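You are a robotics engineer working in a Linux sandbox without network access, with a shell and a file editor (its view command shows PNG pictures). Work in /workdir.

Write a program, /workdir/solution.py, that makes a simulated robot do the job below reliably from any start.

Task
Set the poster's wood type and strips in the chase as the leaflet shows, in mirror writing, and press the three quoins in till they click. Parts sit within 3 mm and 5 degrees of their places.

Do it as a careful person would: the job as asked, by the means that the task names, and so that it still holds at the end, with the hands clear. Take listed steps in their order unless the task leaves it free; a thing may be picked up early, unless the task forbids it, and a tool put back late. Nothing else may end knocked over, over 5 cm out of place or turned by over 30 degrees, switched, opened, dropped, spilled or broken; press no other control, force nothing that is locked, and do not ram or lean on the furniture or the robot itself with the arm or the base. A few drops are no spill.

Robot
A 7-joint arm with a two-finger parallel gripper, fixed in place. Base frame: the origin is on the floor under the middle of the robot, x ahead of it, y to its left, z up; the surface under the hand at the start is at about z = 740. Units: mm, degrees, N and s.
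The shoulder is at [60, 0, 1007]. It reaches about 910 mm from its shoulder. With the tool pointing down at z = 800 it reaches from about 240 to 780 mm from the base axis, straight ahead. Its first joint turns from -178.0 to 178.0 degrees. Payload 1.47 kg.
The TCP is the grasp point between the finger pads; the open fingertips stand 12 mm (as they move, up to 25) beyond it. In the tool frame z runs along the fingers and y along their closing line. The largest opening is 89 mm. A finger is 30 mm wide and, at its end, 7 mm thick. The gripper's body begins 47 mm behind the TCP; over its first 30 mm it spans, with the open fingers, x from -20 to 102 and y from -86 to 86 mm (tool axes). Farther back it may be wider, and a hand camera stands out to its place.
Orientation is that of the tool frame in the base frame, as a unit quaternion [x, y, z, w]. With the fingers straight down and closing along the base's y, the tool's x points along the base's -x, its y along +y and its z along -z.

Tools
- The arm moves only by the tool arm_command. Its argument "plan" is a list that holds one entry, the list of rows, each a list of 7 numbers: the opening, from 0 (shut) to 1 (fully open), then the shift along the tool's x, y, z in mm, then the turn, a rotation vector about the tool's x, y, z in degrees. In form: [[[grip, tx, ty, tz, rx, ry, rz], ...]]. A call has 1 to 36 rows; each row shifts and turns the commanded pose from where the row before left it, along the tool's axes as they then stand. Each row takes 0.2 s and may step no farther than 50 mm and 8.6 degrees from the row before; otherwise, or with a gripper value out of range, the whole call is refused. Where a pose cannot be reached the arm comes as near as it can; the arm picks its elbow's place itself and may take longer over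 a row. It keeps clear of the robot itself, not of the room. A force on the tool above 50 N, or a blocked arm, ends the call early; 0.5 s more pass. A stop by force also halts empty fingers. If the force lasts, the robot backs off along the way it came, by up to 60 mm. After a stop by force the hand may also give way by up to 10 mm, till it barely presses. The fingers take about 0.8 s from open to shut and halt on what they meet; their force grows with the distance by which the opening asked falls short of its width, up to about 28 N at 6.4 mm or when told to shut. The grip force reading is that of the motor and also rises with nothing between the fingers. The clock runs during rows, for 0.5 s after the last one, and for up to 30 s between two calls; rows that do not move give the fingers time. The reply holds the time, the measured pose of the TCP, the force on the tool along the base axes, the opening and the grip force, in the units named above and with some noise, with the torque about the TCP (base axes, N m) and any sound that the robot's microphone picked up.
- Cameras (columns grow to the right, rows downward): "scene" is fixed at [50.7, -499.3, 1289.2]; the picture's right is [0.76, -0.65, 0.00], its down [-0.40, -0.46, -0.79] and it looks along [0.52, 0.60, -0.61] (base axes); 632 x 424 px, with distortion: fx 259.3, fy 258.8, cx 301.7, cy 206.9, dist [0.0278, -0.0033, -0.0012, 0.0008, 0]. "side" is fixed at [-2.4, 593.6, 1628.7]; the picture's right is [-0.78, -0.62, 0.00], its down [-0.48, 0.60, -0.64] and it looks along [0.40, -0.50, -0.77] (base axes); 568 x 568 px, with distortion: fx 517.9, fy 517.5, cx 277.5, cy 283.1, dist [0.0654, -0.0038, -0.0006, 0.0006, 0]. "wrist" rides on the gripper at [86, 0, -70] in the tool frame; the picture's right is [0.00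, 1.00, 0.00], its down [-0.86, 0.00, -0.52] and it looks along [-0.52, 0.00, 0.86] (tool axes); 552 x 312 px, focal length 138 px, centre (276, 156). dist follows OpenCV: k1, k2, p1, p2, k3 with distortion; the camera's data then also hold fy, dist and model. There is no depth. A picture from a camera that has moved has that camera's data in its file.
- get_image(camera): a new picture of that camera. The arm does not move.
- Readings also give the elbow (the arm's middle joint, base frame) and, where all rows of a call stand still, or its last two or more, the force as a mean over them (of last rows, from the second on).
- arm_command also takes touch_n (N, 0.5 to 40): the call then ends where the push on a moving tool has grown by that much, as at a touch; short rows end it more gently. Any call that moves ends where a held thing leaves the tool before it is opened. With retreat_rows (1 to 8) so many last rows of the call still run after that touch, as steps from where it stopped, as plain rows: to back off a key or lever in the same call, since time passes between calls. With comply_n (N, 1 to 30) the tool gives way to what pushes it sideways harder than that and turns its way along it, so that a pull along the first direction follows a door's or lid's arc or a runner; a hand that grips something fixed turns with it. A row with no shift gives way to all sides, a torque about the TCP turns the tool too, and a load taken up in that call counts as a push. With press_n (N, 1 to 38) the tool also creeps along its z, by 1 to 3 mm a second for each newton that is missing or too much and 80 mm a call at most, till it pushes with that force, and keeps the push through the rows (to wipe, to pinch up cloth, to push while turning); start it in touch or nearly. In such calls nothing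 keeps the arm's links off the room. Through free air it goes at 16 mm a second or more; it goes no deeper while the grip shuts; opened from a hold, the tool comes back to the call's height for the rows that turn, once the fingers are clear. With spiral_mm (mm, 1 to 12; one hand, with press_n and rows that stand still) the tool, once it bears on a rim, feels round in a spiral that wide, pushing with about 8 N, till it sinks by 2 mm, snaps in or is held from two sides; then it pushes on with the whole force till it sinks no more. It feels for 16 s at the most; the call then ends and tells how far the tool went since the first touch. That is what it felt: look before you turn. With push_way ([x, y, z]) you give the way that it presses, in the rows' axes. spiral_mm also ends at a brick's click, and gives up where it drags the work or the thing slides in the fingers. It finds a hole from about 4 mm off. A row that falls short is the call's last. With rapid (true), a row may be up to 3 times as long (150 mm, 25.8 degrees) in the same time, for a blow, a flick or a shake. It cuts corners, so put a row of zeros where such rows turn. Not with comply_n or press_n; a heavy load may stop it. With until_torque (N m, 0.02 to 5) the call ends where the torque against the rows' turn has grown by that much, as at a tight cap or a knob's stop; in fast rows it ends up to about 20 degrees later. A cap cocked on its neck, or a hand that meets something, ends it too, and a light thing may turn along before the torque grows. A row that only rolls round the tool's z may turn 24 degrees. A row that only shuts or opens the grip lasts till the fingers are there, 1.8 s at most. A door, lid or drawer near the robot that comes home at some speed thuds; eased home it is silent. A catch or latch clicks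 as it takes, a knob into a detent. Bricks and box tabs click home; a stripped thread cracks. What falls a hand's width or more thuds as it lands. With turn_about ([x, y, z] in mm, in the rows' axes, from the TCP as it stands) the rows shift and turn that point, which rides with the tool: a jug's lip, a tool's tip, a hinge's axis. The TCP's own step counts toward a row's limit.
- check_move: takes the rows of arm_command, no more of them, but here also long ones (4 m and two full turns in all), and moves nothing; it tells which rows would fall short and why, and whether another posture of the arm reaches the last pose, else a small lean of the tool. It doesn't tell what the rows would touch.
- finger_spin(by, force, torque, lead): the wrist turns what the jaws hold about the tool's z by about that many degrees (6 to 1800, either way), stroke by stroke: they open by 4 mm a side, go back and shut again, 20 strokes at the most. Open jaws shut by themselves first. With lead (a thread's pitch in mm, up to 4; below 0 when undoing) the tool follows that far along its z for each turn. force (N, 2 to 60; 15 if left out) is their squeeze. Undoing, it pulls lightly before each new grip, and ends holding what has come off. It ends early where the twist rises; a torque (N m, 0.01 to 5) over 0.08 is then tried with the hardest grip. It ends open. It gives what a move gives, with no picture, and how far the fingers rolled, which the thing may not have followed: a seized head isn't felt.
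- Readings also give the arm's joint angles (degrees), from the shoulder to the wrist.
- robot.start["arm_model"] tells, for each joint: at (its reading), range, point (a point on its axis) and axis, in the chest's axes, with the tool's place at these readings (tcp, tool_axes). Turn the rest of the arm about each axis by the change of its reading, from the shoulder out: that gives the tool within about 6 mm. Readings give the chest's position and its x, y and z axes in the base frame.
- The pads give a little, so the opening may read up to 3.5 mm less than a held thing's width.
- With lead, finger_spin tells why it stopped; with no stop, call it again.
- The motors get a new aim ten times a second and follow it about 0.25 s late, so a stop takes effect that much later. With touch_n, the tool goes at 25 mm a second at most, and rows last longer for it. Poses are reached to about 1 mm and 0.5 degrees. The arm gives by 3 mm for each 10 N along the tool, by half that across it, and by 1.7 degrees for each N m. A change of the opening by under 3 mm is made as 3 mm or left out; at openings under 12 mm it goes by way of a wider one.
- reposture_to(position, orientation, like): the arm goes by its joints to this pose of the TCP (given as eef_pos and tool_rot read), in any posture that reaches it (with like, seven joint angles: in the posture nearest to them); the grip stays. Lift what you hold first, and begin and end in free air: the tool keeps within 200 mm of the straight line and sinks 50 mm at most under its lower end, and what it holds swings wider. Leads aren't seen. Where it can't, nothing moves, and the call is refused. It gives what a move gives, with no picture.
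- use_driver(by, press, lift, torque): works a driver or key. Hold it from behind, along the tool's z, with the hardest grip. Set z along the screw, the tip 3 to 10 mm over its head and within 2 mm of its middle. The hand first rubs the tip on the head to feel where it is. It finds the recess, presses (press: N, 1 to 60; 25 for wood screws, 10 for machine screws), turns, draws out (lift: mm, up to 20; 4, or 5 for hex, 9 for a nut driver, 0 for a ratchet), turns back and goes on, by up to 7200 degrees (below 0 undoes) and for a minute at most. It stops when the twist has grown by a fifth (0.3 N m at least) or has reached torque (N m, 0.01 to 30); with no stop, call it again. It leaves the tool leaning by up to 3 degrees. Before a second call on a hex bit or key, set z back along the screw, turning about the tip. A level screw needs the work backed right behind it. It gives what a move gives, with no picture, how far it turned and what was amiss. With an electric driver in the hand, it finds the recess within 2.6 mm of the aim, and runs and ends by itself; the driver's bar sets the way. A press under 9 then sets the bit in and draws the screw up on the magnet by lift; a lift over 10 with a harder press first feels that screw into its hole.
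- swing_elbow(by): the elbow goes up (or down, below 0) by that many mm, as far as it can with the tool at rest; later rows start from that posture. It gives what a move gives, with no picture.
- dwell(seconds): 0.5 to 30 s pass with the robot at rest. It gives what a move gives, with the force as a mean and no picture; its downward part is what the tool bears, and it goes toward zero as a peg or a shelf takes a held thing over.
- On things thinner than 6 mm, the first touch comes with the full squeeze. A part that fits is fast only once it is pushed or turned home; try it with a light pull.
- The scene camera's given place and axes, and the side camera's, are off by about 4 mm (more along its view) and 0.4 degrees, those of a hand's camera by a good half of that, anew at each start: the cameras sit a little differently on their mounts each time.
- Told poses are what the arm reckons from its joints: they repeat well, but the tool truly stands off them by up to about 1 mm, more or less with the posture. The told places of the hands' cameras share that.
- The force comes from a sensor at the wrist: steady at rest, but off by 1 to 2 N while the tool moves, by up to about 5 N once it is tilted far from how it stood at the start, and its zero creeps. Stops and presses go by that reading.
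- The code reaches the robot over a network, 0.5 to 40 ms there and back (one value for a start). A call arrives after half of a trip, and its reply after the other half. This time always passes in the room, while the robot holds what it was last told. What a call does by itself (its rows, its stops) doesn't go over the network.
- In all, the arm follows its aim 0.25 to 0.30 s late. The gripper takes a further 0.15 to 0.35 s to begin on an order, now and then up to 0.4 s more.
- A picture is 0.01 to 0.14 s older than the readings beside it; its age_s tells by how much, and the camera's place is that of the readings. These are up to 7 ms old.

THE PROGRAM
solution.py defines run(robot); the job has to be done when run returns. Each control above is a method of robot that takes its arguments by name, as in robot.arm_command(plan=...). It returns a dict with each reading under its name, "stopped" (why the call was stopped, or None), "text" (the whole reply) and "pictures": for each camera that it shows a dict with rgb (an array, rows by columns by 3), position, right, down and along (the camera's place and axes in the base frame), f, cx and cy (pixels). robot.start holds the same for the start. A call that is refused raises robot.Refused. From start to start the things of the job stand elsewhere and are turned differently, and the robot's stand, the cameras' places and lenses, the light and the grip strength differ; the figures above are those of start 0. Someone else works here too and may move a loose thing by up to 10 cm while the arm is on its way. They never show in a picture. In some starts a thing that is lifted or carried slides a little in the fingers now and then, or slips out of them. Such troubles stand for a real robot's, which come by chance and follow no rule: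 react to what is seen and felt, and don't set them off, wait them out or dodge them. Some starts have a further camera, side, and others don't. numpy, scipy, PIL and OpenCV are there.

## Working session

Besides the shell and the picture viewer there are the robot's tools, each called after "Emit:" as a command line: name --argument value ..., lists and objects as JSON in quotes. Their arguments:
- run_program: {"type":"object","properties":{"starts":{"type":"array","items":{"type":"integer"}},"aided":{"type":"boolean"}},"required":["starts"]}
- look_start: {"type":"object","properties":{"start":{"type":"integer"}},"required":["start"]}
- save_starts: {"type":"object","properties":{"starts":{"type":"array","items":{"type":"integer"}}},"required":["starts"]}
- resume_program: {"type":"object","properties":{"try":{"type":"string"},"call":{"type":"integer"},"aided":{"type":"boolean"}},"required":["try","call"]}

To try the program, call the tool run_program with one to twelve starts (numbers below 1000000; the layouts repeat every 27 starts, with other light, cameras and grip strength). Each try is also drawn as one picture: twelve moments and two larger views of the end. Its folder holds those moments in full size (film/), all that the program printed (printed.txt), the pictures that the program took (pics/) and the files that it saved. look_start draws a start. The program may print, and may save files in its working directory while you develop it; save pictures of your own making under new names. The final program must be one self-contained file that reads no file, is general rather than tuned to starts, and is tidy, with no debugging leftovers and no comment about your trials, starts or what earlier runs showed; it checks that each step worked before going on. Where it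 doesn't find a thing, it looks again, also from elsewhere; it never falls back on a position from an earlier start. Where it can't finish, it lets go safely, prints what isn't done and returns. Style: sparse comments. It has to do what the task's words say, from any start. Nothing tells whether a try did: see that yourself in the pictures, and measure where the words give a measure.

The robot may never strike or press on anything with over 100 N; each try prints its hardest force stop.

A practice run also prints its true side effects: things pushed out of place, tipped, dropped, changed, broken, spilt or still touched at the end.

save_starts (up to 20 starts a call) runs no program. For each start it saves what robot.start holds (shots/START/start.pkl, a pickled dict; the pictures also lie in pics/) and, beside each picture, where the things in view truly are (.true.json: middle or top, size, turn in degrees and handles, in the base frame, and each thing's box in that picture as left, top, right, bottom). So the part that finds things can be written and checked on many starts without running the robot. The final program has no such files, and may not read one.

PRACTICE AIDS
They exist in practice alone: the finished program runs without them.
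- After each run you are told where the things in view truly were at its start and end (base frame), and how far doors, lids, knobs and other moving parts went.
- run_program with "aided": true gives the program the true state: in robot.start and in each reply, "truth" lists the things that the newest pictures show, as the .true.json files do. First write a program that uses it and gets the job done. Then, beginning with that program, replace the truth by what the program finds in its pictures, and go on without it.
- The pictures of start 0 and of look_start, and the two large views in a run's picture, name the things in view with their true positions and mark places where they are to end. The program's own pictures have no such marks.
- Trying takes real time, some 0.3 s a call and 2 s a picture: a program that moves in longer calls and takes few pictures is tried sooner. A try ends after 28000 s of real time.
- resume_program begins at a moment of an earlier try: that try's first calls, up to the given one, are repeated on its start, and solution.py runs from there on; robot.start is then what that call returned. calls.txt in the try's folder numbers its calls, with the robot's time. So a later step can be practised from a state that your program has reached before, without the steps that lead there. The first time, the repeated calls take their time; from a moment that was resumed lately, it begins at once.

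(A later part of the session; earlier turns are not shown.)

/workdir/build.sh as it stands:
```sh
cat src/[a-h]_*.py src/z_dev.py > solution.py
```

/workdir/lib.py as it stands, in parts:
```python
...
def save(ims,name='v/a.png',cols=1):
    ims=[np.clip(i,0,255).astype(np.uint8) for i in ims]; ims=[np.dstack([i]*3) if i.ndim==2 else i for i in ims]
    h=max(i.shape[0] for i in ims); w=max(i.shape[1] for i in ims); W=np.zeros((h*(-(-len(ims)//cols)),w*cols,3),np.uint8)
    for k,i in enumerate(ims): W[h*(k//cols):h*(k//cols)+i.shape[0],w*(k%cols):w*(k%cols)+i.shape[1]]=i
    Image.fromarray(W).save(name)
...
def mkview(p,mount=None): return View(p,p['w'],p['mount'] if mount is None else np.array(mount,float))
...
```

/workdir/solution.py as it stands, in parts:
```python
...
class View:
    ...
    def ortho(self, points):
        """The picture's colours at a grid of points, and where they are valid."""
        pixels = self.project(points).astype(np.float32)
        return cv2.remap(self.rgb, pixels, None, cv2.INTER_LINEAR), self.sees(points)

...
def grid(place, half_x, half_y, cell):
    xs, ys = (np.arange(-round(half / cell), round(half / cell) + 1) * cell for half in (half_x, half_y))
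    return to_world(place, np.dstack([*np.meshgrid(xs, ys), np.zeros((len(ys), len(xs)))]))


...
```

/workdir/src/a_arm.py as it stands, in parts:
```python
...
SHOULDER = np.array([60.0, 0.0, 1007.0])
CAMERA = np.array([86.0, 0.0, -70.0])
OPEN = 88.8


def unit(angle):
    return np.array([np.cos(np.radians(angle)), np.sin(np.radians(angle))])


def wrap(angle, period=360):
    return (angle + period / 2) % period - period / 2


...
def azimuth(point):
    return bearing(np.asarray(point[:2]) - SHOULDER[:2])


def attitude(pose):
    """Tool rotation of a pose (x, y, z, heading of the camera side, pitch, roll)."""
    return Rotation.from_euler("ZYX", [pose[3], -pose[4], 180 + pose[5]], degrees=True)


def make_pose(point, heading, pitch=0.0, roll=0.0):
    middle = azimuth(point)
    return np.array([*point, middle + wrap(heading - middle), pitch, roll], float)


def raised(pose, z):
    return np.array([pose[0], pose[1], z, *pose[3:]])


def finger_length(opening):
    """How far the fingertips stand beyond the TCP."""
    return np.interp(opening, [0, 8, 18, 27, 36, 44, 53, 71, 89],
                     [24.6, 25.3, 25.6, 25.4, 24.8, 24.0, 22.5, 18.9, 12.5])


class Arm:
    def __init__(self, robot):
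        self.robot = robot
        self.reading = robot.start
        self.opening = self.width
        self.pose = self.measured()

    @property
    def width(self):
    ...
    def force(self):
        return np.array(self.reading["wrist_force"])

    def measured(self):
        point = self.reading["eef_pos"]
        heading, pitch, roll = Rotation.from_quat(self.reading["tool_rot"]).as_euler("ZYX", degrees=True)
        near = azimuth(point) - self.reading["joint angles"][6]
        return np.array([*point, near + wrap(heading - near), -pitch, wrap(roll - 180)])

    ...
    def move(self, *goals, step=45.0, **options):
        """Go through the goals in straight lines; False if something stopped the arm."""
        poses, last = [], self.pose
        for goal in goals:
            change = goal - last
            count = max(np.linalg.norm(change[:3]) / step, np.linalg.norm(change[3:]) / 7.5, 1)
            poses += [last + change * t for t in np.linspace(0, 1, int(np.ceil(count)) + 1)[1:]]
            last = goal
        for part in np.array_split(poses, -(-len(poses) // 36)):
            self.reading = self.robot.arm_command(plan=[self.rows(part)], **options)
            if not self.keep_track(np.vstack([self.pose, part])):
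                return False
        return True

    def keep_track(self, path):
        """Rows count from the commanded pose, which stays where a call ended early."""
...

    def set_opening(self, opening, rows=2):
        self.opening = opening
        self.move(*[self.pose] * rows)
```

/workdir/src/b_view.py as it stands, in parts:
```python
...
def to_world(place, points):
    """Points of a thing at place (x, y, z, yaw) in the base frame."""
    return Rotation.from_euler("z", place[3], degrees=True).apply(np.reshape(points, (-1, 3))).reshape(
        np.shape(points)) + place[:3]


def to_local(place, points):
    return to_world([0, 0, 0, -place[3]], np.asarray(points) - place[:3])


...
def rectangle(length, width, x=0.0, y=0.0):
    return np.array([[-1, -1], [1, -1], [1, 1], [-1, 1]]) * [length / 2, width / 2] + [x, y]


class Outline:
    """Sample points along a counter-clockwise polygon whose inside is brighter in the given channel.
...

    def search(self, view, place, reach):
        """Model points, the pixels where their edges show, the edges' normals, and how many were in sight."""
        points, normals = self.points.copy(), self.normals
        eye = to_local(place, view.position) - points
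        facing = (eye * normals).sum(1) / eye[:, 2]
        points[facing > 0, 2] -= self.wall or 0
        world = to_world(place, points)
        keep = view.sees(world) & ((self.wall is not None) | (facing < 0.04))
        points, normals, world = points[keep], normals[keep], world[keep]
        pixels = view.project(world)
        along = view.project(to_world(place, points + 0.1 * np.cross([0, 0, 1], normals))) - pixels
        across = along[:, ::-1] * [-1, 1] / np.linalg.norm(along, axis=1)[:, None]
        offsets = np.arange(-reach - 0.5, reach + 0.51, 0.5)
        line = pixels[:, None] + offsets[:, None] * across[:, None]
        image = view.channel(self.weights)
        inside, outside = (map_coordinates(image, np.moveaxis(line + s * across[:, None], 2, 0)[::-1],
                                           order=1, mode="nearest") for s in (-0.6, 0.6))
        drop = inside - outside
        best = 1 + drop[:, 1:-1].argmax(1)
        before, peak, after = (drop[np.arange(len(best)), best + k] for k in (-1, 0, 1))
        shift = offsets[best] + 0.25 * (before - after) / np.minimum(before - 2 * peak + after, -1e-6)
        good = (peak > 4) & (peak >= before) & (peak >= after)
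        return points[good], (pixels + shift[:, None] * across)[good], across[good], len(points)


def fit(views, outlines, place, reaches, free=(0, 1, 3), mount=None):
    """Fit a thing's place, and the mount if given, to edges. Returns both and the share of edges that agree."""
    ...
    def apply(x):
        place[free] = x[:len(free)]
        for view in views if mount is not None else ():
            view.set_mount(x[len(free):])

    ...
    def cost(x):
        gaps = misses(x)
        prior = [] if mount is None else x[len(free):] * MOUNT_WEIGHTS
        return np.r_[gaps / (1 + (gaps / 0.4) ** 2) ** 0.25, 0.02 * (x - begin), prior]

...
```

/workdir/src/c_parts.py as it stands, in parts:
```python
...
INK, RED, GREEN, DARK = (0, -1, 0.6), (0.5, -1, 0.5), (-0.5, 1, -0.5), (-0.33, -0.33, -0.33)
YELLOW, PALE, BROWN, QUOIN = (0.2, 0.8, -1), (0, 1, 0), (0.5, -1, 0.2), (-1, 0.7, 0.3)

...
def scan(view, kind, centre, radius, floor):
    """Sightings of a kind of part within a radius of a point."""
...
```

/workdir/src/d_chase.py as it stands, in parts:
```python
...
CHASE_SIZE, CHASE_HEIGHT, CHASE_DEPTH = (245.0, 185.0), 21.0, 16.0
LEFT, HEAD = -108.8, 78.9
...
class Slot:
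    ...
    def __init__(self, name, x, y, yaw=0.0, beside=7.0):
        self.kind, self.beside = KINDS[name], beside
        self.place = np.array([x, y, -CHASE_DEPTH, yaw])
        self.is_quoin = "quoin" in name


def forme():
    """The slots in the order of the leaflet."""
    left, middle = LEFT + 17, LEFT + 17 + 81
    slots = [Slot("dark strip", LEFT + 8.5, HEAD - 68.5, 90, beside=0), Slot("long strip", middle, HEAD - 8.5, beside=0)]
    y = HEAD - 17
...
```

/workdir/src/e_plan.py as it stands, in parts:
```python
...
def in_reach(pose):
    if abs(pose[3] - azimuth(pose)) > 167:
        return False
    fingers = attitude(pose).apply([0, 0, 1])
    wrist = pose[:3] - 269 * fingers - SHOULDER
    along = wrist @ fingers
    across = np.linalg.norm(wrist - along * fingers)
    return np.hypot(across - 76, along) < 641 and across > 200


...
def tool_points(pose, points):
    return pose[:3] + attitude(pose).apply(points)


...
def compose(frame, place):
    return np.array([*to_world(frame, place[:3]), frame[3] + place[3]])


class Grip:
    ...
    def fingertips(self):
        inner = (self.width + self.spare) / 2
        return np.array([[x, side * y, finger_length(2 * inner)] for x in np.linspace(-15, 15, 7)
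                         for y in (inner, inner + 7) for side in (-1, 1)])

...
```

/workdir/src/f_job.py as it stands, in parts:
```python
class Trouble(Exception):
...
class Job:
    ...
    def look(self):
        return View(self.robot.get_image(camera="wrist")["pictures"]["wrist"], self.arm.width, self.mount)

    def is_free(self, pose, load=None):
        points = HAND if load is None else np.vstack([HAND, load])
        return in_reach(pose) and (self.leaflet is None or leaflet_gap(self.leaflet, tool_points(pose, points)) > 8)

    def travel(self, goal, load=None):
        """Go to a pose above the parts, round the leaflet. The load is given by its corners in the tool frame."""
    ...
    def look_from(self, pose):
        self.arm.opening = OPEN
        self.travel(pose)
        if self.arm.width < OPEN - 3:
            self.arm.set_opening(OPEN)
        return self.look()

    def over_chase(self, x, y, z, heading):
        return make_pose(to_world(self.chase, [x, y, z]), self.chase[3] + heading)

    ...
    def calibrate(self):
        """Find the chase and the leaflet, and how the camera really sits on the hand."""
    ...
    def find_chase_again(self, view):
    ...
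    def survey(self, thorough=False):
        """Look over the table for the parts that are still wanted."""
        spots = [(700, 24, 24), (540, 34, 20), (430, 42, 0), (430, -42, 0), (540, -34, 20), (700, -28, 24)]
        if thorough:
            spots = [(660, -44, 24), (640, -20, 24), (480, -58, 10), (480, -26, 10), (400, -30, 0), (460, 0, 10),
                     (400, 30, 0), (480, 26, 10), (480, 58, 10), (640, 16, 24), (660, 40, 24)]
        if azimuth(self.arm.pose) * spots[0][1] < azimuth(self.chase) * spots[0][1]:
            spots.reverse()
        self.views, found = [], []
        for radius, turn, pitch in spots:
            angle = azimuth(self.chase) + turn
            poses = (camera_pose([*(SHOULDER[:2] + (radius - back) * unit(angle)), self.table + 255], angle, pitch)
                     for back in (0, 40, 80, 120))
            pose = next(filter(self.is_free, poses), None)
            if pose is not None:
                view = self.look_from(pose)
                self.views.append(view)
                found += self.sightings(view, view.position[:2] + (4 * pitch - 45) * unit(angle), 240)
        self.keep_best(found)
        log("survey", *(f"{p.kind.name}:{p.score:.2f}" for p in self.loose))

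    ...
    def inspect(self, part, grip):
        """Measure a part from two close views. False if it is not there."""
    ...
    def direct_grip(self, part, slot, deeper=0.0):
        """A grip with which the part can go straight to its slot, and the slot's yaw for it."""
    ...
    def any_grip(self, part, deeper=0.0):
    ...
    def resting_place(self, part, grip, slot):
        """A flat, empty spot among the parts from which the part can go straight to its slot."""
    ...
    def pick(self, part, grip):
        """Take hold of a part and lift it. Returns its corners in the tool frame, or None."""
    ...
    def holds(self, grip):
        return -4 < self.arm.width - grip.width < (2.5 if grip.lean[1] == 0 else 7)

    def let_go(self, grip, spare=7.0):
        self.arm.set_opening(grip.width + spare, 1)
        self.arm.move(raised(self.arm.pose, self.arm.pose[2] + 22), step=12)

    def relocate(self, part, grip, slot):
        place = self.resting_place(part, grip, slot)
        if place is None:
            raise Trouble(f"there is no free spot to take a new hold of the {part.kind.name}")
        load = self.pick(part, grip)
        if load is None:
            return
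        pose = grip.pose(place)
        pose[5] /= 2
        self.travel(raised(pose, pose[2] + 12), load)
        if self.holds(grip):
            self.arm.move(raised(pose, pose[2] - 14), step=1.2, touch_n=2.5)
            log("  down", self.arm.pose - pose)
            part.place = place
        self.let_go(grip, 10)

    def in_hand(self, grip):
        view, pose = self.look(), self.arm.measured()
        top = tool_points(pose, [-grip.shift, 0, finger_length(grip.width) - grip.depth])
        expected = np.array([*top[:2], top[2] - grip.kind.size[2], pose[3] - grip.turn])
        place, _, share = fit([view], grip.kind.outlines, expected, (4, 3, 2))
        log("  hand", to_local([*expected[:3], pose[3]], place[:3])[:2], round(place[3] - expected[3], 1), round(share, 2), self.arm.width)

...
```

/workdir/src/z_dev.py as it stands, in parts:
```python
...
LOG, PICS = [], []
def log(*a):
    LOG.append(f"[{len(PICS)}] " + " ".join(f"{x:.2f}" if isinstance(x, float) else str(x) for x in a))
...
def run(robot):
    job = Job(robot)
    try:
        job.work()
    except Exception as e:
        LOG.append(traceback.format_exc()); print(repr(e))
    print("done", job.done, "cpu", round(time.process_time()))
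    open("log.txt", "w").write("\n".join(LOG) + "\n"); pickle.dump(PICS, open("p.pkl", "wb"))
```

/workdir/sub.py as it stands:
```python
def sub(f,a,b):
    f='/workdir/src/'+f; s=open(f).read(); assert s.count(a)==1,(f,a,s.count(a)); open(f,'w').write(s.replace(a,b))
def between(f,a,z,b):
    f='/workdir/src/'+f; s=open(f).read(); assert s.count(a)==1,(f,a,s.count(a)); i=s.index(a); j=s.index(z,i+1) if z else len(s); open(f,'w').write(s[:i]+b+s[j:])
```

```bash
cd /workdir && grep -v -E "seen|  z " runs/013_start0/log.txt | cut -c1-170 | sed 's/  */ /g'
```

```text
[7] chase [ 434.6 12.3 761.3 161.1] [ 0.5 1.4 -7.1 0. -0.2 0. ] 0.91 leaflet [663.6 -9.1 740.3 -0.1]
[13] survey short quoin:0.96 O:0.95 long strip:0.95 short quoin:0.95 reglet:0.95 D:0.93 hare:0.93 dark strip:0.93 U:0.93 dark strip:0.93 P:0.92 N:0.91 E:0.90 T:0.90 rule:
[13] dark strip [ 372. -298.4 744.3 81.5]
[15] grip 180 0.00 (0, 0) 10 w 16.80 [ 0.1 0.5 -0.2 -0.2 -0. 0.2]
[16] hand [-1.4 -1.2] 0.50 0.52 16.80
[16] feel True [-2.1 -2.1 -0.5 -0.3 -2.8]
[16] feel True [-0.1 -0.1 -1.2 0.2 -0.7]
[17] set [-0.3 -0. 0.3] 0.90 [ 435.8 10.9 761.3 160.9]
[17] long strip [ 686.2 -322.2 744.3 88.9]
[19] grip 180 0.00 (0, 0) 10 w 16.80 [-0.1 -0.2 -1.1 0. 0.1 0.1]
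[20] hand [-3.6 -1. ] -0.20 1.00 16.80
[20] feel True [-2. -2. -0.1 -0.3 -3.1]
[20] feel True [-2.6 -2.6 -1. -0.1 -3.4]
[21] set [ 2.8 -2.4 -0.2] 1.00 [ 435.6 11.2 761.3 161. ]
[21] hare [ 487.6 395.2 744.3 266.1]
[23] grip 180 0.00 (0, 0) 10 w 42.00 [ 0.1 -0.6 -0.7 -0.2 -0. 0.2]
[24] hand [ 1.7 -0.7] -0.70 0.76 42.00
[24] feel True [-2.9 -2.9 -1. -0.1 -4.4]
[24] feel True [-2.1 -2.1 -0.7 0.1 -2.9]
[25] set [ 1. -0.2 -0. ] 0.94 [ 435.5 11.3 761.3 161.1]
[25] N [ 346.6 428.5 744.3 144. ]
[27] grip 0 0.00 (0, 0) 10 w 42.00 [ 0.6 0. -0.1 -0.2 -0.1 -0. ]
[28] hand [ 2.6 -1.1] -0.80 0.68 42.00
[28] feel True [-2.5 -2.5 -0.9 -0.1 -4. ]
[28] feel True [-1.7 -1.7 -1. -0. -2.5]
[29] set [ 1.1 -0.3 -0.3] 0.95 [ 435.4 11.4 761.3 161.1]
[29] E [ 405.2 250.5 744.3 81. ]
[31] grip 0 0.00 (0, 0) 10 w 42.00 [ 0.1 0.1 0.3 -0.2 -0. 0. ]
[32] hand [ 2.5 1.2] 0.10 0.71 42.00
[32] feel True [ 1. 1. -0.8 -0.7 1. ]
[32] feel True [-0.8 -0.8 -1.1 -0. -1.8]
[33] set [ 0.9 -1.4 1.5] 1.00 [ 435.6 10.5 761.3 160.9]
[33] P [ 411.4 325.5 744.3 270. ]
[35] grip 180 0.00 (0, 0) 10 w 42.00 [ 0.1 -0.1 -0.1 -0.1 0.2 0. ]
[36] hand [ 1.9 -1.4] -1.60 0.69 42.00
[36] feel True [-2.4 -2.4 -1.2 0.1 -2.9]
[36] feel True [-2.8 -2.8 -0.8 -0.3 -3.9]
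[37] set [ 2.6 -1.7 3.1] 1.00 [ 435.4 11.6 761.3 161.1]
[37] O [ 568.6 279.6 744.3 45. ]
[39] grip 0 0.00 (0, 0) 10 w 42.00 [ 0.9 -0.3 -0.3 0.2 -0.1 0. ]
[40] hand [ 0.7 -0.9] -0.90 0.93 42.00
[40] feel True [-1.9 -1.9 -0.7 -0.2 -2.8]
[40] feel True [-2. -2. -0.3 0.5 -2.7]
[41] set [ 0.9 -1.7 -1.5] 0.91 [ 435.6 11.6 761.3 161. ]
[41] reglet [ 501.8 -313.5 744.3 82.2]
[43] grip 180 0.00 (0, 0) 10 w 7.90 [-0.7 -0.8 -0.2 -0.4 0. -0.2]
[44] hand [ 0.1 -1. ] -0.40 1.00 7.90
[44] feel True [ 0.2 0.2 -0.5 0.2 -0.9]
[44] feel True [-2. -2. -0.7 0. -2.5]
[45] set [ 0.9 -1.5 -0.2] 0.74 [ 435.4 11.4 761.3 161.2]
[45] O [ 667.4 294.7 744.3 171. ]
[47] grip 180 0.00 (0, 0) 10 w 42.00 [-0.1 -0.3 -0.9 0.1 -0.1 -0.1]
[48] hand [-2.4 -0.6] -0.90 0.94 42.00
[48] feel True [ 1.1 1.1 -0.7 0.1 0.2]
[48] feel True [-1.1 -1.1 -0.9 0. -2.2]
[49] set [ 1.7 -1.2 -0.3] 1.00 [ 435.9 10.5 761.3 161. ]
[55] survey short quoin:0.96 short quoin:0.95 dark strip:0.94 U:0.93 D:0.93 rule:0.92 T:0.91 S:0.88 long quoin:0.86 long strip:0.82
[66] survey rule:0.97 short quoin:0.96 D:0.94 long quoin:0.94 short quoin:0.94 long strip:0.94 U:0.93 T:0.92 S:0.91 dark strip:0.89 I:0.89
[66] I [ 333.8 229.4 744.3 0. ]
[68] grip 0 0.00 (0, 0) 10 w 42.00 [ 0.1 0.4 -0.2 0.2 -0.1 -0.1]
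[69] hand [ -0.3 -33.9] -1.00 0.43 42.00
[69] feel True [-1.1 -1.1 -0.5 0.3 -2. ]
[69] feel True [-2.1 -2.1 -0.7 -0.1 -3. ]
[70] set [ 1.6 -1.2 -0.6] 1.00 [ 435.9 10.6 761.3 160.8]
[70] D [ 479.8 244.8 744.3 270. ]
[72] grip 180 0.00 (0, 0) 10 w 42.00 [-0.3 0.4 -0.7 0.3 0.2 0.2]
[73] hand [ 1.5 -1. ] -1.50 0.89 42.00
[73] feel True [-2.4 -2.4 -0.8 0.1 -3.4]
[73] feel True [-2.3 -2.3 -0.9 0.2 -3. ]
[74] set [ 0.8 -0.7 -2.1] 0.98 [ 435.7 10.8 761.3 160.9]
[74] U [ 537.3 347.8 744.3 261. ]
[76] grip 180 0.00 (0, 0) 10 w 42.00 [-0.1 0.1 0.1 -0.1 0. -0.2]
[77] hand [ 1.9 -0.7] -1.20 0.91 42.00
[77] feel True [-1.9 -1.9 -0.8 -0.8 -2. ]
[77] feel True [-1.8 -1.8 -0.6 -0.1 -2.7]
[78] set [ 2.4 -1.7 3. ] 0.96 [ 435.9 10.7 761.3 160.8]
[78] T [ 341.7 346.8 744.3 99. ]
[80] grip 0 0.00 (0, 0) 10 w 42.00 [ 0.1 0.5 0.6 -0. -0.1 0.1]
[81] hand [ 2.2 0.8] -0.30 0.98 42.00
[81] feel True [ 0. 0. -0.9 -0.2 -0.1]
[81] feel True [-1.9 -1.9 -0.8 -0.3 -2.6]
[82] set [ 1.5 -1.2 1. ] 0.98 [ 435.8 10.5 761.3 160.7]
[82] S [ 417.6 416.8 744.3 162. ]
[84] grip 180 0.00 (0, 0) 10 w 42.00 [ 0.7 0. -0.4 0.2 -0. 0.1]
[85] hand [-0.5 -0.8] 1.30 0.83 42.00
[85] feel True [-0.6 -0.6 -0.9 -0.6 -0.6]
[85] feel True [-1.7 -1.7 -0.9 -0.6 -1.7]
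[86] set [-0.1 -0.7 2.6] 0.89 [ 436. 10.7 761.3 160.8]
[86] rule [ 461.8 -310.7 744.3 82.2]
[88] grip 180 0.00 (0, 0) 10 w 10.10 [ 0.2 -0.2 -0.4 0. -0.1 -0.1]
[89] hand [-0.8 -0.6] -0.50 1.00 10.10
[89] feel True [-0.3 -0.3 -0.6 0.3 -1.2]
[89] feel True [-2.4 -2.4 -0.5 0.1 -3.4]
[90] set [ 1. -1.8 -0.3] 1.00 [ 436. 10.7 761.3 160.9]
[90] long strip [ 418.9 -303.7 744.3 84.4]
[92] grip 180 0.00 (0, 0) 10 w 17.30 [ 0.6 0.1 0.9 0.1 -0.1 0.1]
[93] hand [ 3.5 -0.9] -0.10 0.97 16.80
[93] feel True [ 0. 0. -0.8 -0.6 0. ]
[93] feel True [-1.9 -1.9 -0.7 0.3 -2.2]
[94] set [ 1.1 -1.5 -0.2] 1.00 [ 436. 10.9 761.3 160.9]
[94] dark strip [ 544.3 -317.7 744.3 81.5]
[96] grip 180 0.00 (0, 0) 10 w 16.80 [ 0.6 0.3 1.3 0.1 -0.2 -0.1]
[97] hand [ 1.5 0.2] -1.20 0.13 16.80
[97] feel True [-2.8 -2.8 -0.5 -0.1 -3.6]
[97] feel True [-1.8 -1.8 -0.8 -0.3 -2.5]
[98] set [-0.3 -0.4 2.7] 0.16 [ 435.9 10.9 761.3 160.8]
[98] short quoin [ 322. -287. 744.3 81.8]
[100] grip 180 0.00 (0, 0) 10 w 19.70 [ 0.4 -0.5 1.4 0.2 0.1 -0.2]
[101] hand [ 0.8 -0. ] 3.90 0.42 19.70
[101] bumped [ 0. 0. 1.9 0. 0. -0. ]
[102] set [ 0.5 0.4 -0.3] 1.00 [ 435.8 10.5 761.3 160.9]
[102] short quoin [ 333.1 -213.8 744.3 81.8]
[104] grip 180 0.00 (0, 0) 10 w 19.70 [-0.1 -0.4 -0.4 0.2 0.1 0.1]
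[105] hand [ 0.1 0. ] -2.00 0.50 19.70
[105] bumped [-0. -0. 1.9 -0. -0. 0. ]
[106] set [ 0.4 0.2 -3.6] 0.50 [ 435.5 10.1 761.3 161. ]
[106] long quoin [ 301.8 -368.3 744.3 130.3]
[108] grip 180 0.00 (0, 0) 10 w 19.70 [ 0.5 -0. 0.1 0.3 0.1 0. ]
[109] hand [-1.3 0.1] -2.30 0.92 19.70
[109] bumped [-0. 0. 1.5 0. 0. -0. ]
[110] set [ 0. -0. 0.] 0.00 [ 435.8 9.6 761.3 161.2]
[110] press 0.84
[110] click True [-9.3 -3.7 25. ] snap
[110] press 0.75
[110] click True [-10.7 -4.6 30.1] snap
[110] press 1.03
[110] click True [-3.4 -1.7 12.5] snap
[111] end dark strip [-1.4 -0. 0.1] 1.00
[111] end long strip [ 0.3 0.1 0.2] 0.74
[111] end hare [ 0.2 -0.3 0.6] 0.94
[111] end N [-0.2 -0.9 -0.3] 0.99
[111] end E [ 0.1 -0.8 0.2] 0.98
[111] end P [ 0.1 -0.7 -0.5] 1.00
[111] end O [ 0.3 -0.5 0.3] 1.00
[111] end reglet [ 0.2 -0.2 0. ] 0.94
[111] end O [ 0.3 -0.9 0.1] 1.00
[111] end I [ 0.3 -0.9 0.1] 1.00
[111] end D [ 0.7 -0.9 0.2] 1.00
[111] end U [ 0.6 -0.7 -0.3] 1.00
[111] end T [ 0.5 -0.9 -0.1] 1.00
[111] end S [ 0.8 -0.6 0.6] 0.95
[111] end rule [-0. -0.8 0.2] 1.00
[111] end long strip [-0. -0.4 0.1] 1.00
[111] end dark strip [ 4.2 0. 1.5] 0.65
[111] end short quoin [-0. -4.7 0.8] 1.00
[111] end short quoin [-0.4 -4.3 0.2] 0.93
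[111] end long quoin [-1.1 -0.3 -0.3] 0.62
```

View /workdir/runs/013_start0/film.png

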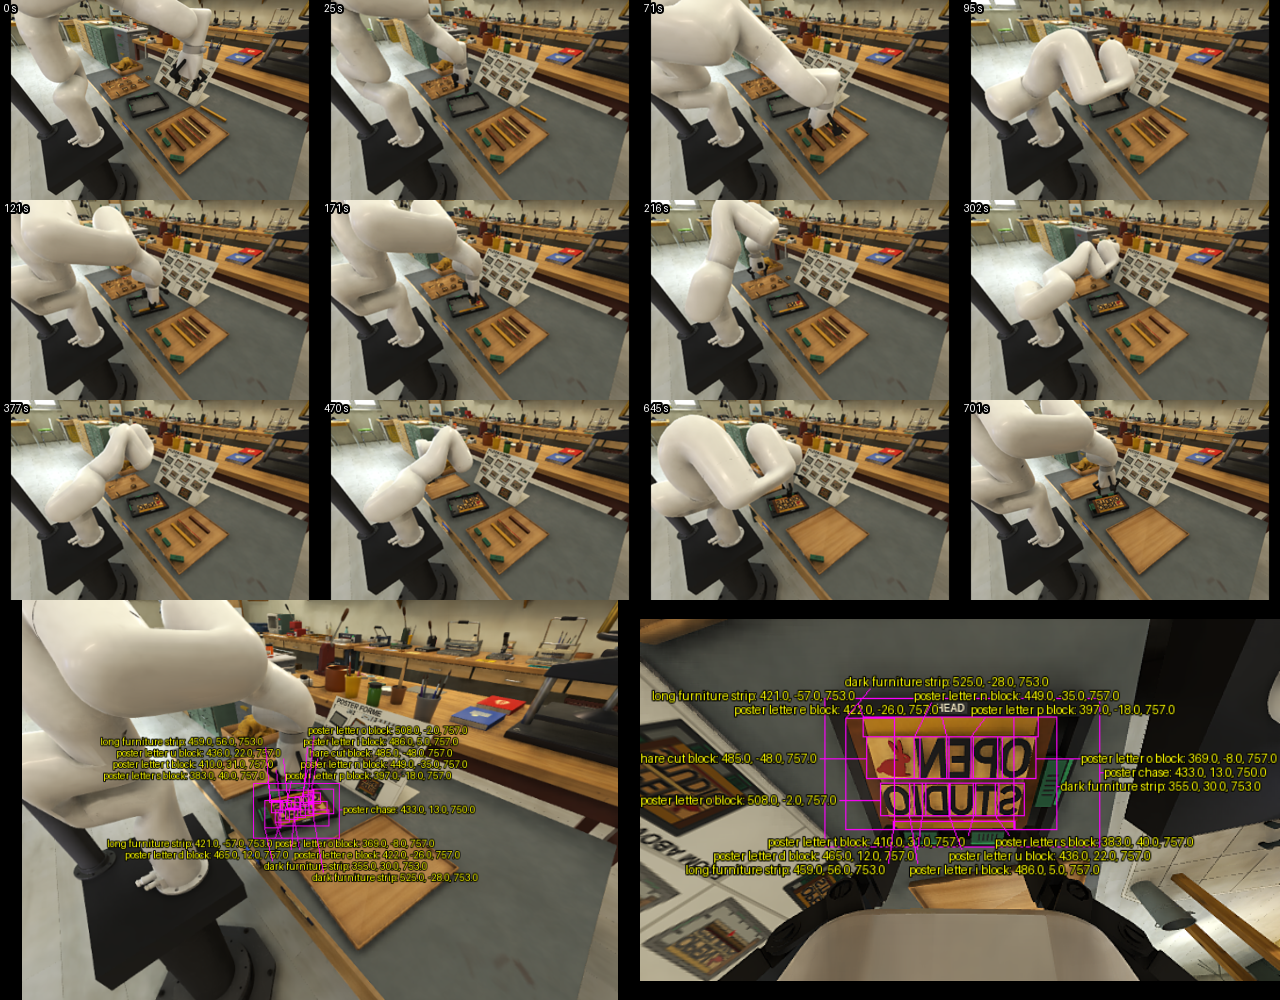

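```bash
cd /workdir && cp solution.py good1.py && cat > t15.py <<'E'
from lib import *
def top(p,z=5,cell=.4):
    v=mkview(p); c=p['chase'].copy(); c[2]+=z
    return v.ortho(grid(c,135,105,cell))[0][::-1]*1.3
if __name__=='__main__':
    P=pickle.load(open(sys.argv[1]+'/p.pkl','rb'))
    save([top(P[int(i)]) for i in sys.argv[2:]],cols=2)
E
python t15.py runs/013_start0 97 105 109 110
```

```text
(no output)
```

View /workdir/v/a.png

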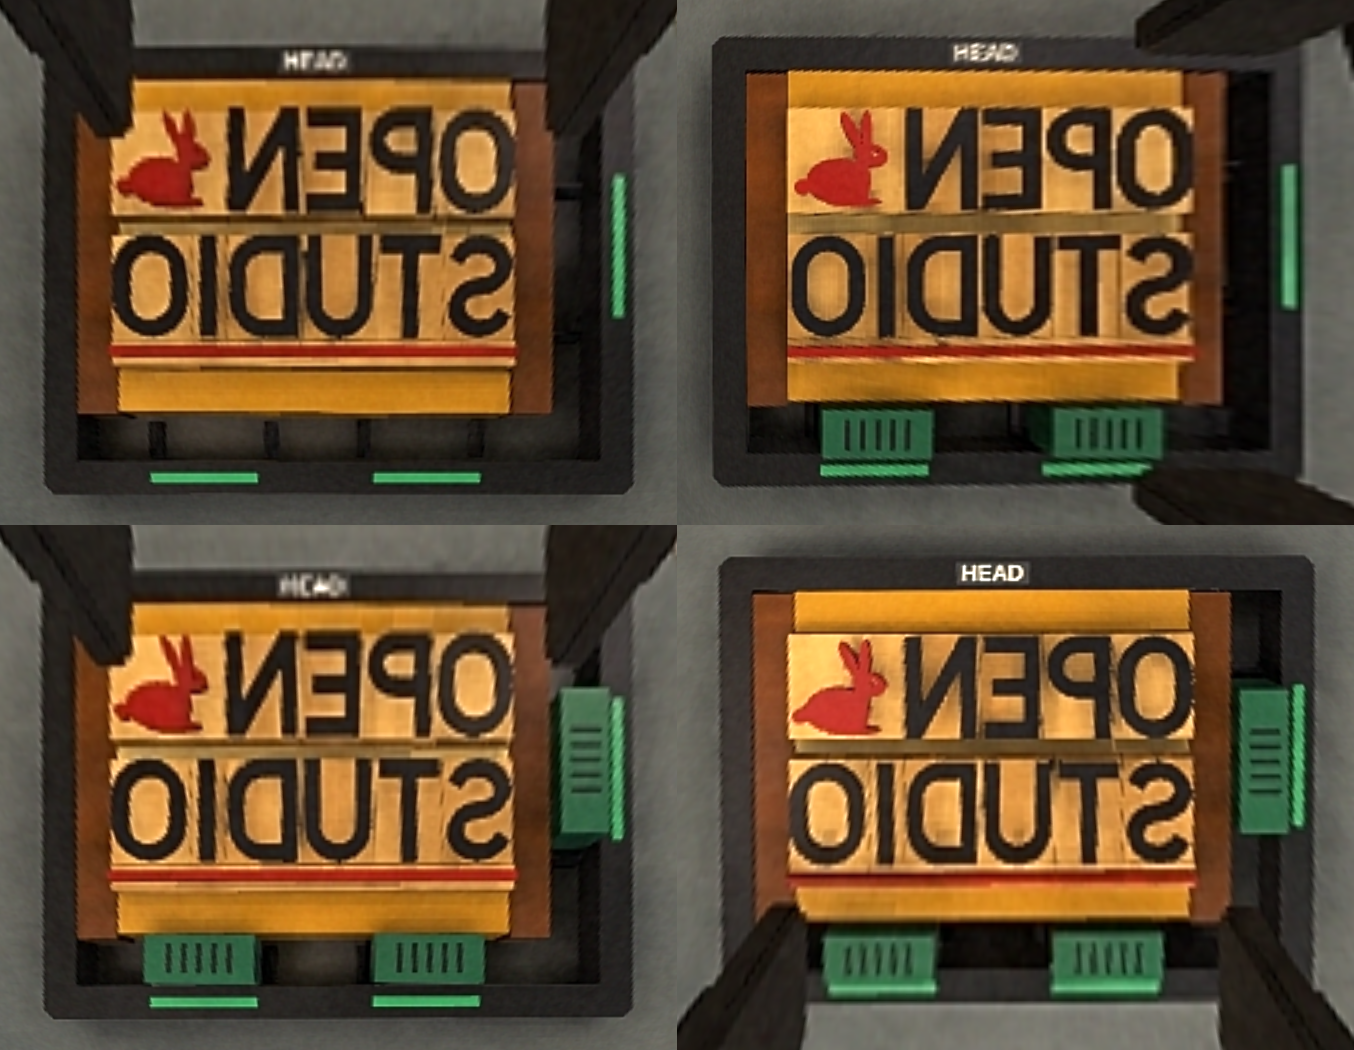

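```bash
cd /workdir && python - <<'E'
from sub import *
sub('a_arm.py','''        self.opening = self.width
        self.pose = self.measured()
''','''        self.opening = self.width
        self.pose = self.measured()
        self.clicks = 0
''')
sub('a_arm.py','''            if not self.keep_track(''','''            self.clicks += any(word in str(self.reading.get("heard")) for word in ("snap", "click"))
            if self.reading.get("heard"):
                log("HEARD", self.reading["heard"])
            if not self.keep_track(''')
sub('a_arm.py','''    def set_opening(self''','''    def raise_elbow(self):
        """Large turns of the hand let the elbow wander to the side; bring it back up."""
        wrist = self.pose[:3] - WRIST * attitude(self.pose).apply([0, 0, 1])
        aside = (self.reading["elbow"][:2] - SHOULDER[:2]) @ unit(azimuth(wrist) + 90)
        if abs(aside) > 90:
            before = self.measured()
            self.reading = self.robot.swing_elbow(by=250)
            log("  elbow", round(aside), round((self.reading["elbow"][:2] - SHOULDER[:2]) @ unit(azimuth(wrist) + 90)), self.measured() - before)

    def set_opening(self''')
sub('a_arm.py','OPEN = 88.8\n','WRIST = 269.0\nOPEN = 88.8\n')
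sub('e_plan.py','269 * fingers','WRIST * fingers')
sub('b_view.py','''    def search(self''','''    def facing(self, *directions):
        """Keep only the edges that look in the given directions."""
        keep = (self.normals[:, :2] @ np.transpose(directions)).max(1) > 0.9
        self.points, self.normals = self.points[keep], self.normals[keep]
        return self

    def search(self''')
sub('b_view.py','0.02 * (x - begin)','0.1 * (x - begin)')
sub('c_parts.py','YELLOW, PALE, BROWN, QUOIN = (0.2, 0.8, -1), (0, 1, 0), (0.5, -1, 0.2), (-1, 0.7, 0.3)','YELLOW, PALE, BROWN, QUOIN, WARM = (0.2, 0.8, -1), (0, 1, 0), (0.5, -1, 0.2), (-1, 0.7, 0.3), (1, 0, -1)')
sub('d_chase.py','''        self.is_quoin = "quoin" in name
''','''        self.is_quoin = "quoin" in name
        self.along, self.across = (90, 180) if yaw else (180, 90)
        self.outlines = self.kind.outlines
        if not (self.kind.is_type or self.is_quoin):
            body = Outline(rectangle(*self.kind.size[:2]), self.kind.size[2], WARM, None, 3.0, 1.5)
            self.outlines = [body.facing(unit(-yaw), unit(-90 - yaw))]
''')
sub('f_job.py','''        if self.arm.width < OPEN - 3:
            self.arm.set_opening(OPEN)
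        return self.look()
''','''        self.arm.raise_elbow()
        if self.arm.width < OPEN - 3:
            self.arm.set_opening(OPEN)
        return self.look()
''')
between('f_job.py','    def in_hand',None,'''    def in_hand(self, grip, view):
        pose = self.arm.measured()
        top = tool_points(pose, [-grip.shift, 0, finger_length(grip.width) - grip.depth])
        expected = np.array([*top[:2], top[2] - grip.kind.size[2], pose[3] - grip.turn])
        place, _, share = fit([view], grip.kind.outlines, expected, (4, 3, 2))
        PICS[-1].update(held=grip.kind.name, expected=expected)
        log("  hand", to_local([*expected[:3], pose[3]], place[:3])[:2], round(place[3] - expected[3], 1), round(share, 2), self.arm.width)

    def feel_towards(self, direction, distance, force):
        """Creep on till something resists, and ease off. Returns how far that was."""
        arm = self.arm
        start, step = arm.pose, np.r_[unit(self.chase[3] + direction), 0, 0, 0, 0]
        f0 = arm.force
        touched = not arm.move(start + distance * step, step=0.5, touch_n=force)
        gone, f1 = (arm.pose - start) @ step, (arm.force - f0) @ step[:3]
        if touched:
            arm.move(arm.pose - 0.5 * step)
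        log("  feel", touched, np.array([gone - distance + 5, f1, (arm.force - f0) @ step[:3]]))
        return gone

    def slide_home(self, slot, pose_at, high):
        """Lower the part clear of its neighbours, then slide it against them with the fingers above their tops."""
        arm, low = self.arm, min(high, 9)
        aside = 6 if high == low else 12
        goal = pose_at(6, aside, low)
        arm.move(pose_at(6, aside, 26), step=5)
        if not arm.move(goal, step=3, touch_n=3):
            log("  BUMP", arm.pose[2] - goal[2])
            return False
        self.feel_towards(slot.along, 6 + 5, 2.0)
        if high > low:
            lifted = arm.pose + [0, 0, high - low, 0, 0, 0]
            arm.move(lifted, lifted + [*(6 * unit(self.chase[3] + slot.across)), 0, 0, 0, 0], step=3)
        self.feel_towards(slot.across, 6 + 5, 3.0 if high > low else 2.0)
        return True

    def seat_quoin(self, pose_at):
        """Lower a quoin between wall and forme, and between its lugs."""
        arm, goal = self.arm, pose_at(0, 0, 0)
        sideways, lengthways = [0, 1.3, -1.3, 2.5, -2.5], [0, 1.7, -1.7, 3.4, -3.4]
        while sideways and lengthways:
            arm.move(pose_at(lengthways[0], sideways[0], 20), step=5)
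            arm.move(pose_at(lengthways[0], sideways[0], -1), step=1.5, touch_n=5)
            height = arm.pose[2] - goal[2]
            log("  quoin", lengthways[0], sideways[0], height, arm.force)
            if height < 3.2:
                return True
            (sideways if height > 9 else lengthways).pop(0)
            arm.move(raised(arm.pose, goal[2] + 20), step=5)
        return False

    def insert(self, part, grip, slot, flip):
        """Carry a part to its slot. False if it did not get there."""
        load = self.pick(part, grip)
        if load is None:
            return False

        def pose_at(short, aside, height):
            offset = -short * unit(slot.along) - aside * unit(slot.across)
            return grip.pose(compose(self.chase, slot.place + [*offset, height, flip]))

        self.travel(pose_at(*((0, 0) if slot.is_quoin else (6, 6)), 30), load)
        self.arm.raise_elbow()
        if not self.holds(grip):
            log("  LOST", self.arm.width)
            self.loose.remove(part)
            return False
        self.in_hand(grip, self.look())
        high = CHASE_DEPTH + slot.beside + 1.2 + grip.depth - part.kind.size[2]
        placed = self.seat_quoin(pose_at) if slot.is_quoin else self.slide_home(slot, pose_at, high)
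        if placed or not self.holds(grip):
            self.let_go(grip)
            self.loose.remove(part)
            return True
        self.put_down(grip, part.place, load)
        return False

    def look_at_slot(self, slot):
        """A view along the slot, from which the chase is found anew."""
        poses = [self.over_chase(*slot.place[:2], height, slot.place[3] + turn) for height in (80, 95) for turn in (0, 180)]
        view = self.look_from(min(poses, key=lambda p: (not self.is_free(p), abs(p[3] - self.arm.pose[3]), p[2])))
        self.find_chase_again(view)
        return view

    def offset_of(self, view, slot):
        """How far a part lies from its slot (right, towards the head, turn); None if it is not there."""
        expected = compose(self.chase, slot.place)
        begin = expected
        if slot.kind.is_type:
            near = scan(view, slot.kind, expected[:2], 12, expected[2])
            if not near:
                return None
            begin = max(near, key=lambda part: part.score).place
        place, _, share = fit([view], slot.outlines, begin, (3, 2, 2) if slot.outlines is slot.kind.outlines else (9, 5, 3, 2))
        offset = np.r_[to_local(self.chase, place[:3])[:2] - slot.place[:2], wrap(place[3] - expected[3], slot.kind.period)]
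        log("  set", slot.kind.name, offset, round(share, 2))
        return offset if share > 0.45 else None

    def nudge(self, slot, offset, direction):
        """Push a part towards the head or the left with the shut fingertips."""
        arm, way = self.arm, unit(direction)
        place = slot.place + [*offset[:2], 0, offset[2]]
        corners = to_world(place, np.c_[rectangle(*slot.kind.size[:2]), np.zeros(4)])[:, :2]
        slack = slot.kind.size[0 if direction == slot.along else 1] / 2 - (corners @ -way).max() + slot.place[:2] @ -way
        spot = place[:2] - way * ((corners - place[:2]) @ -way).max() - 10.5 * way
        room = np.array([-LEFT, HEAD]) - 9 - 8 * np.abs(way[::-1])
        spot = np.clip(spot, -room, room)
        height = slot.kind.size[2] - CHASE_DEPTH - 6 + finger_length(0)
        poses = [self.over_chase(*spot, height, direction + turn) for turn in (90, -90)]
        pose = min(poses, key=lambda p: (not self.is_free(p), abs(p[3] - arm.pose[3])))
        arm.opening = 0
        self.travel(raised(pose, pose[2] + 18))
        log("  NUDGE", direction, slack)
        if arm.move(pose, step=3, touch_n=3):
            self.feel_towards(direction, 3 - slack + 5, 3.0)
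        arm.move(raised(arm.pose, pose[2] + 20), step=8)

    def settle(self, slot):
        """Check the part just set, and push it up to its neighbours if it stands off."""
        for _ in range(4):
            offset = self.offset_of(self.look_at_slot(slot), slot)
            if offset is None or abs(offset[2]) > 25:
                return False
            skew = abs(np.radians(offset[2])) * slot.kind.size[0] / 2
            gaps = {90: -offset[1], 180: offset[0]}
            gaps[slot.across] += skew
            direction = max(gaps, key=gaps.get)
            if slot.is_quoin or gaps[direction] < 3.2:
                return True
            self.nudge(slot, offset, direction)
        return False

    def press(self, slot):
        arm, clicks = self.arm, self.arm.clicks
        top = compose(self.chase, slot.place + [0, 0, slot.kind.top + finger_length(0), 0])
        pose = min((make_pose(top[:3], top[3] + turn) for turn in (0, 180)),
                   key=lambda p: (not self.is_free(p), abs(p[3] - arm.pose[3])))
        arm.opening = 0
        self.travel(raised(pose, pose[2] + 10))
        arm.move(raised(pose, pose[2] - 3), step=1.5, touch_n=3)
        touch = arm.pose[2] - pose[2]
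        while arm.clicks == clicks and abs(arm.force[2]) < 41 and arm.pose[2] > pose[2] - 20:
            arm.move(arm.pose - [0, 0, 2.0, 0, 0, 0], step=1)
        log("  press", touch, arm.clicks > clicks, arm.force)
        arm.move(raised(pose, pose[2] + 15), step=8)
        return arm.clicks > clicks

    def set_part(self, slot):
        surveys = 0
        for attempt in range(8):
            choices = [part for part in self.loose if part.kind is slot.kind]
            if not choices:
                if surveys == 3:
                    break
                self.survey(thorough=surveys % 2 == 1)
                surveys += 1
                continue
            part = min(choices, key=lambda p: (self.direct_grip(p, slot)[0] is None, -p.score))
            grip = self.direct_grip(part, slot)[0] or self.any_grip(part)
            log(slot.kind.name, part.place)
            if grip is None or not self.inspect(part, grip):
                log("  MISSING", grip is None)
                self.loose.remove(part)
                continue
            grip, flip = self.direct_grip(part, slot)
            if grip is None:
                self.relocate(part, self.any_grip(part), slot)
            elif self.insert(part, grip, slot, flip):
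                if self.settle(slot):
                    return
                log("  UNSETTLED")
                return
        raise Trouble(f"the {slot.kind.name} could not be set")

    def work(self):
        self.calibrate()
        self.survey()
        self.area = Delaunay([part.place[:2] for part in self.loose] + list(grid(self.chase, 120, 90, 30)[..., :2].reshape(-1, 2)))
        for slot in self.slots:
            self.set_part(slot)
            self.done += 1
        for slot in self.slots[-3:]:
            self.press(slot)
        self.find_chase_again(self.look_from(min((self.over_chase(0, 0, 90, turn) for turn in (0, 90, 180, 270)), key=lambda p: (not self.is_free(p), abs(p[3] - self.arm.pose[3])))))
''')
between('f_job.py','    def relocate','    def in_hand','''    def put_down(self, grip, place, load):
        pose = grip.pose(place)
        pose[5] /= 2
        self.travel(raised(pose, pose[2] + 14), load)
        if self.holds(grip):
            self.arm.move(raised(pose, pose[2] - 8), step=1.2, touch_n=2.5)
            log("  DOWN", self.arm.pose - pose)
        self.let_go(grip, 10)

    def relocate(self, part, grip, slot):
        place = self.resting_place(part, grip, slot)
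        if place is None:
            raise Trouble(f"there is no free spot to take a new hold of the {part.kind.name}")
        load = self.pick(part, grip)
        if load is not None:
            self.put_down(grip, place, load)
            part.place = place

''')
sub('f_job.py','''        log("survey", *(f"{p.kind.name}:{p.score:.2f}" for p in self.loose))''','''        missing = [s.kind.name for s in self.slots[self.done:]]
        for p in self.loose: missing.remove(p.kind.name)
        log("SURVEY", len(self.views), "missing", missing, *(f"{p.kind.name}:{p.score:.2f}" for p in self.loose if p.score < 0.8))''')
sub('z_dev.py','''    print("done", job.done, "cpu", round(time.process_time()))''','''    import re, collections
    print("done", job.done, "clicks", job.arm.clicks, "cpu", round(time.process_time()), dict(collections.Counter(w for l in LOG for w in re.findall(r"\\b[A-Z]{4,}\\b", l)[:1])))''')
sub('z_dev.py','''        LOG.append(traceback.format_exc()); print(repr(e))''','''        LOG.append(traceback.format_exc()); print(repr(e)[:200])''')
E
sh build.sh; python -c "import solution"
```

```text
(no output)
```

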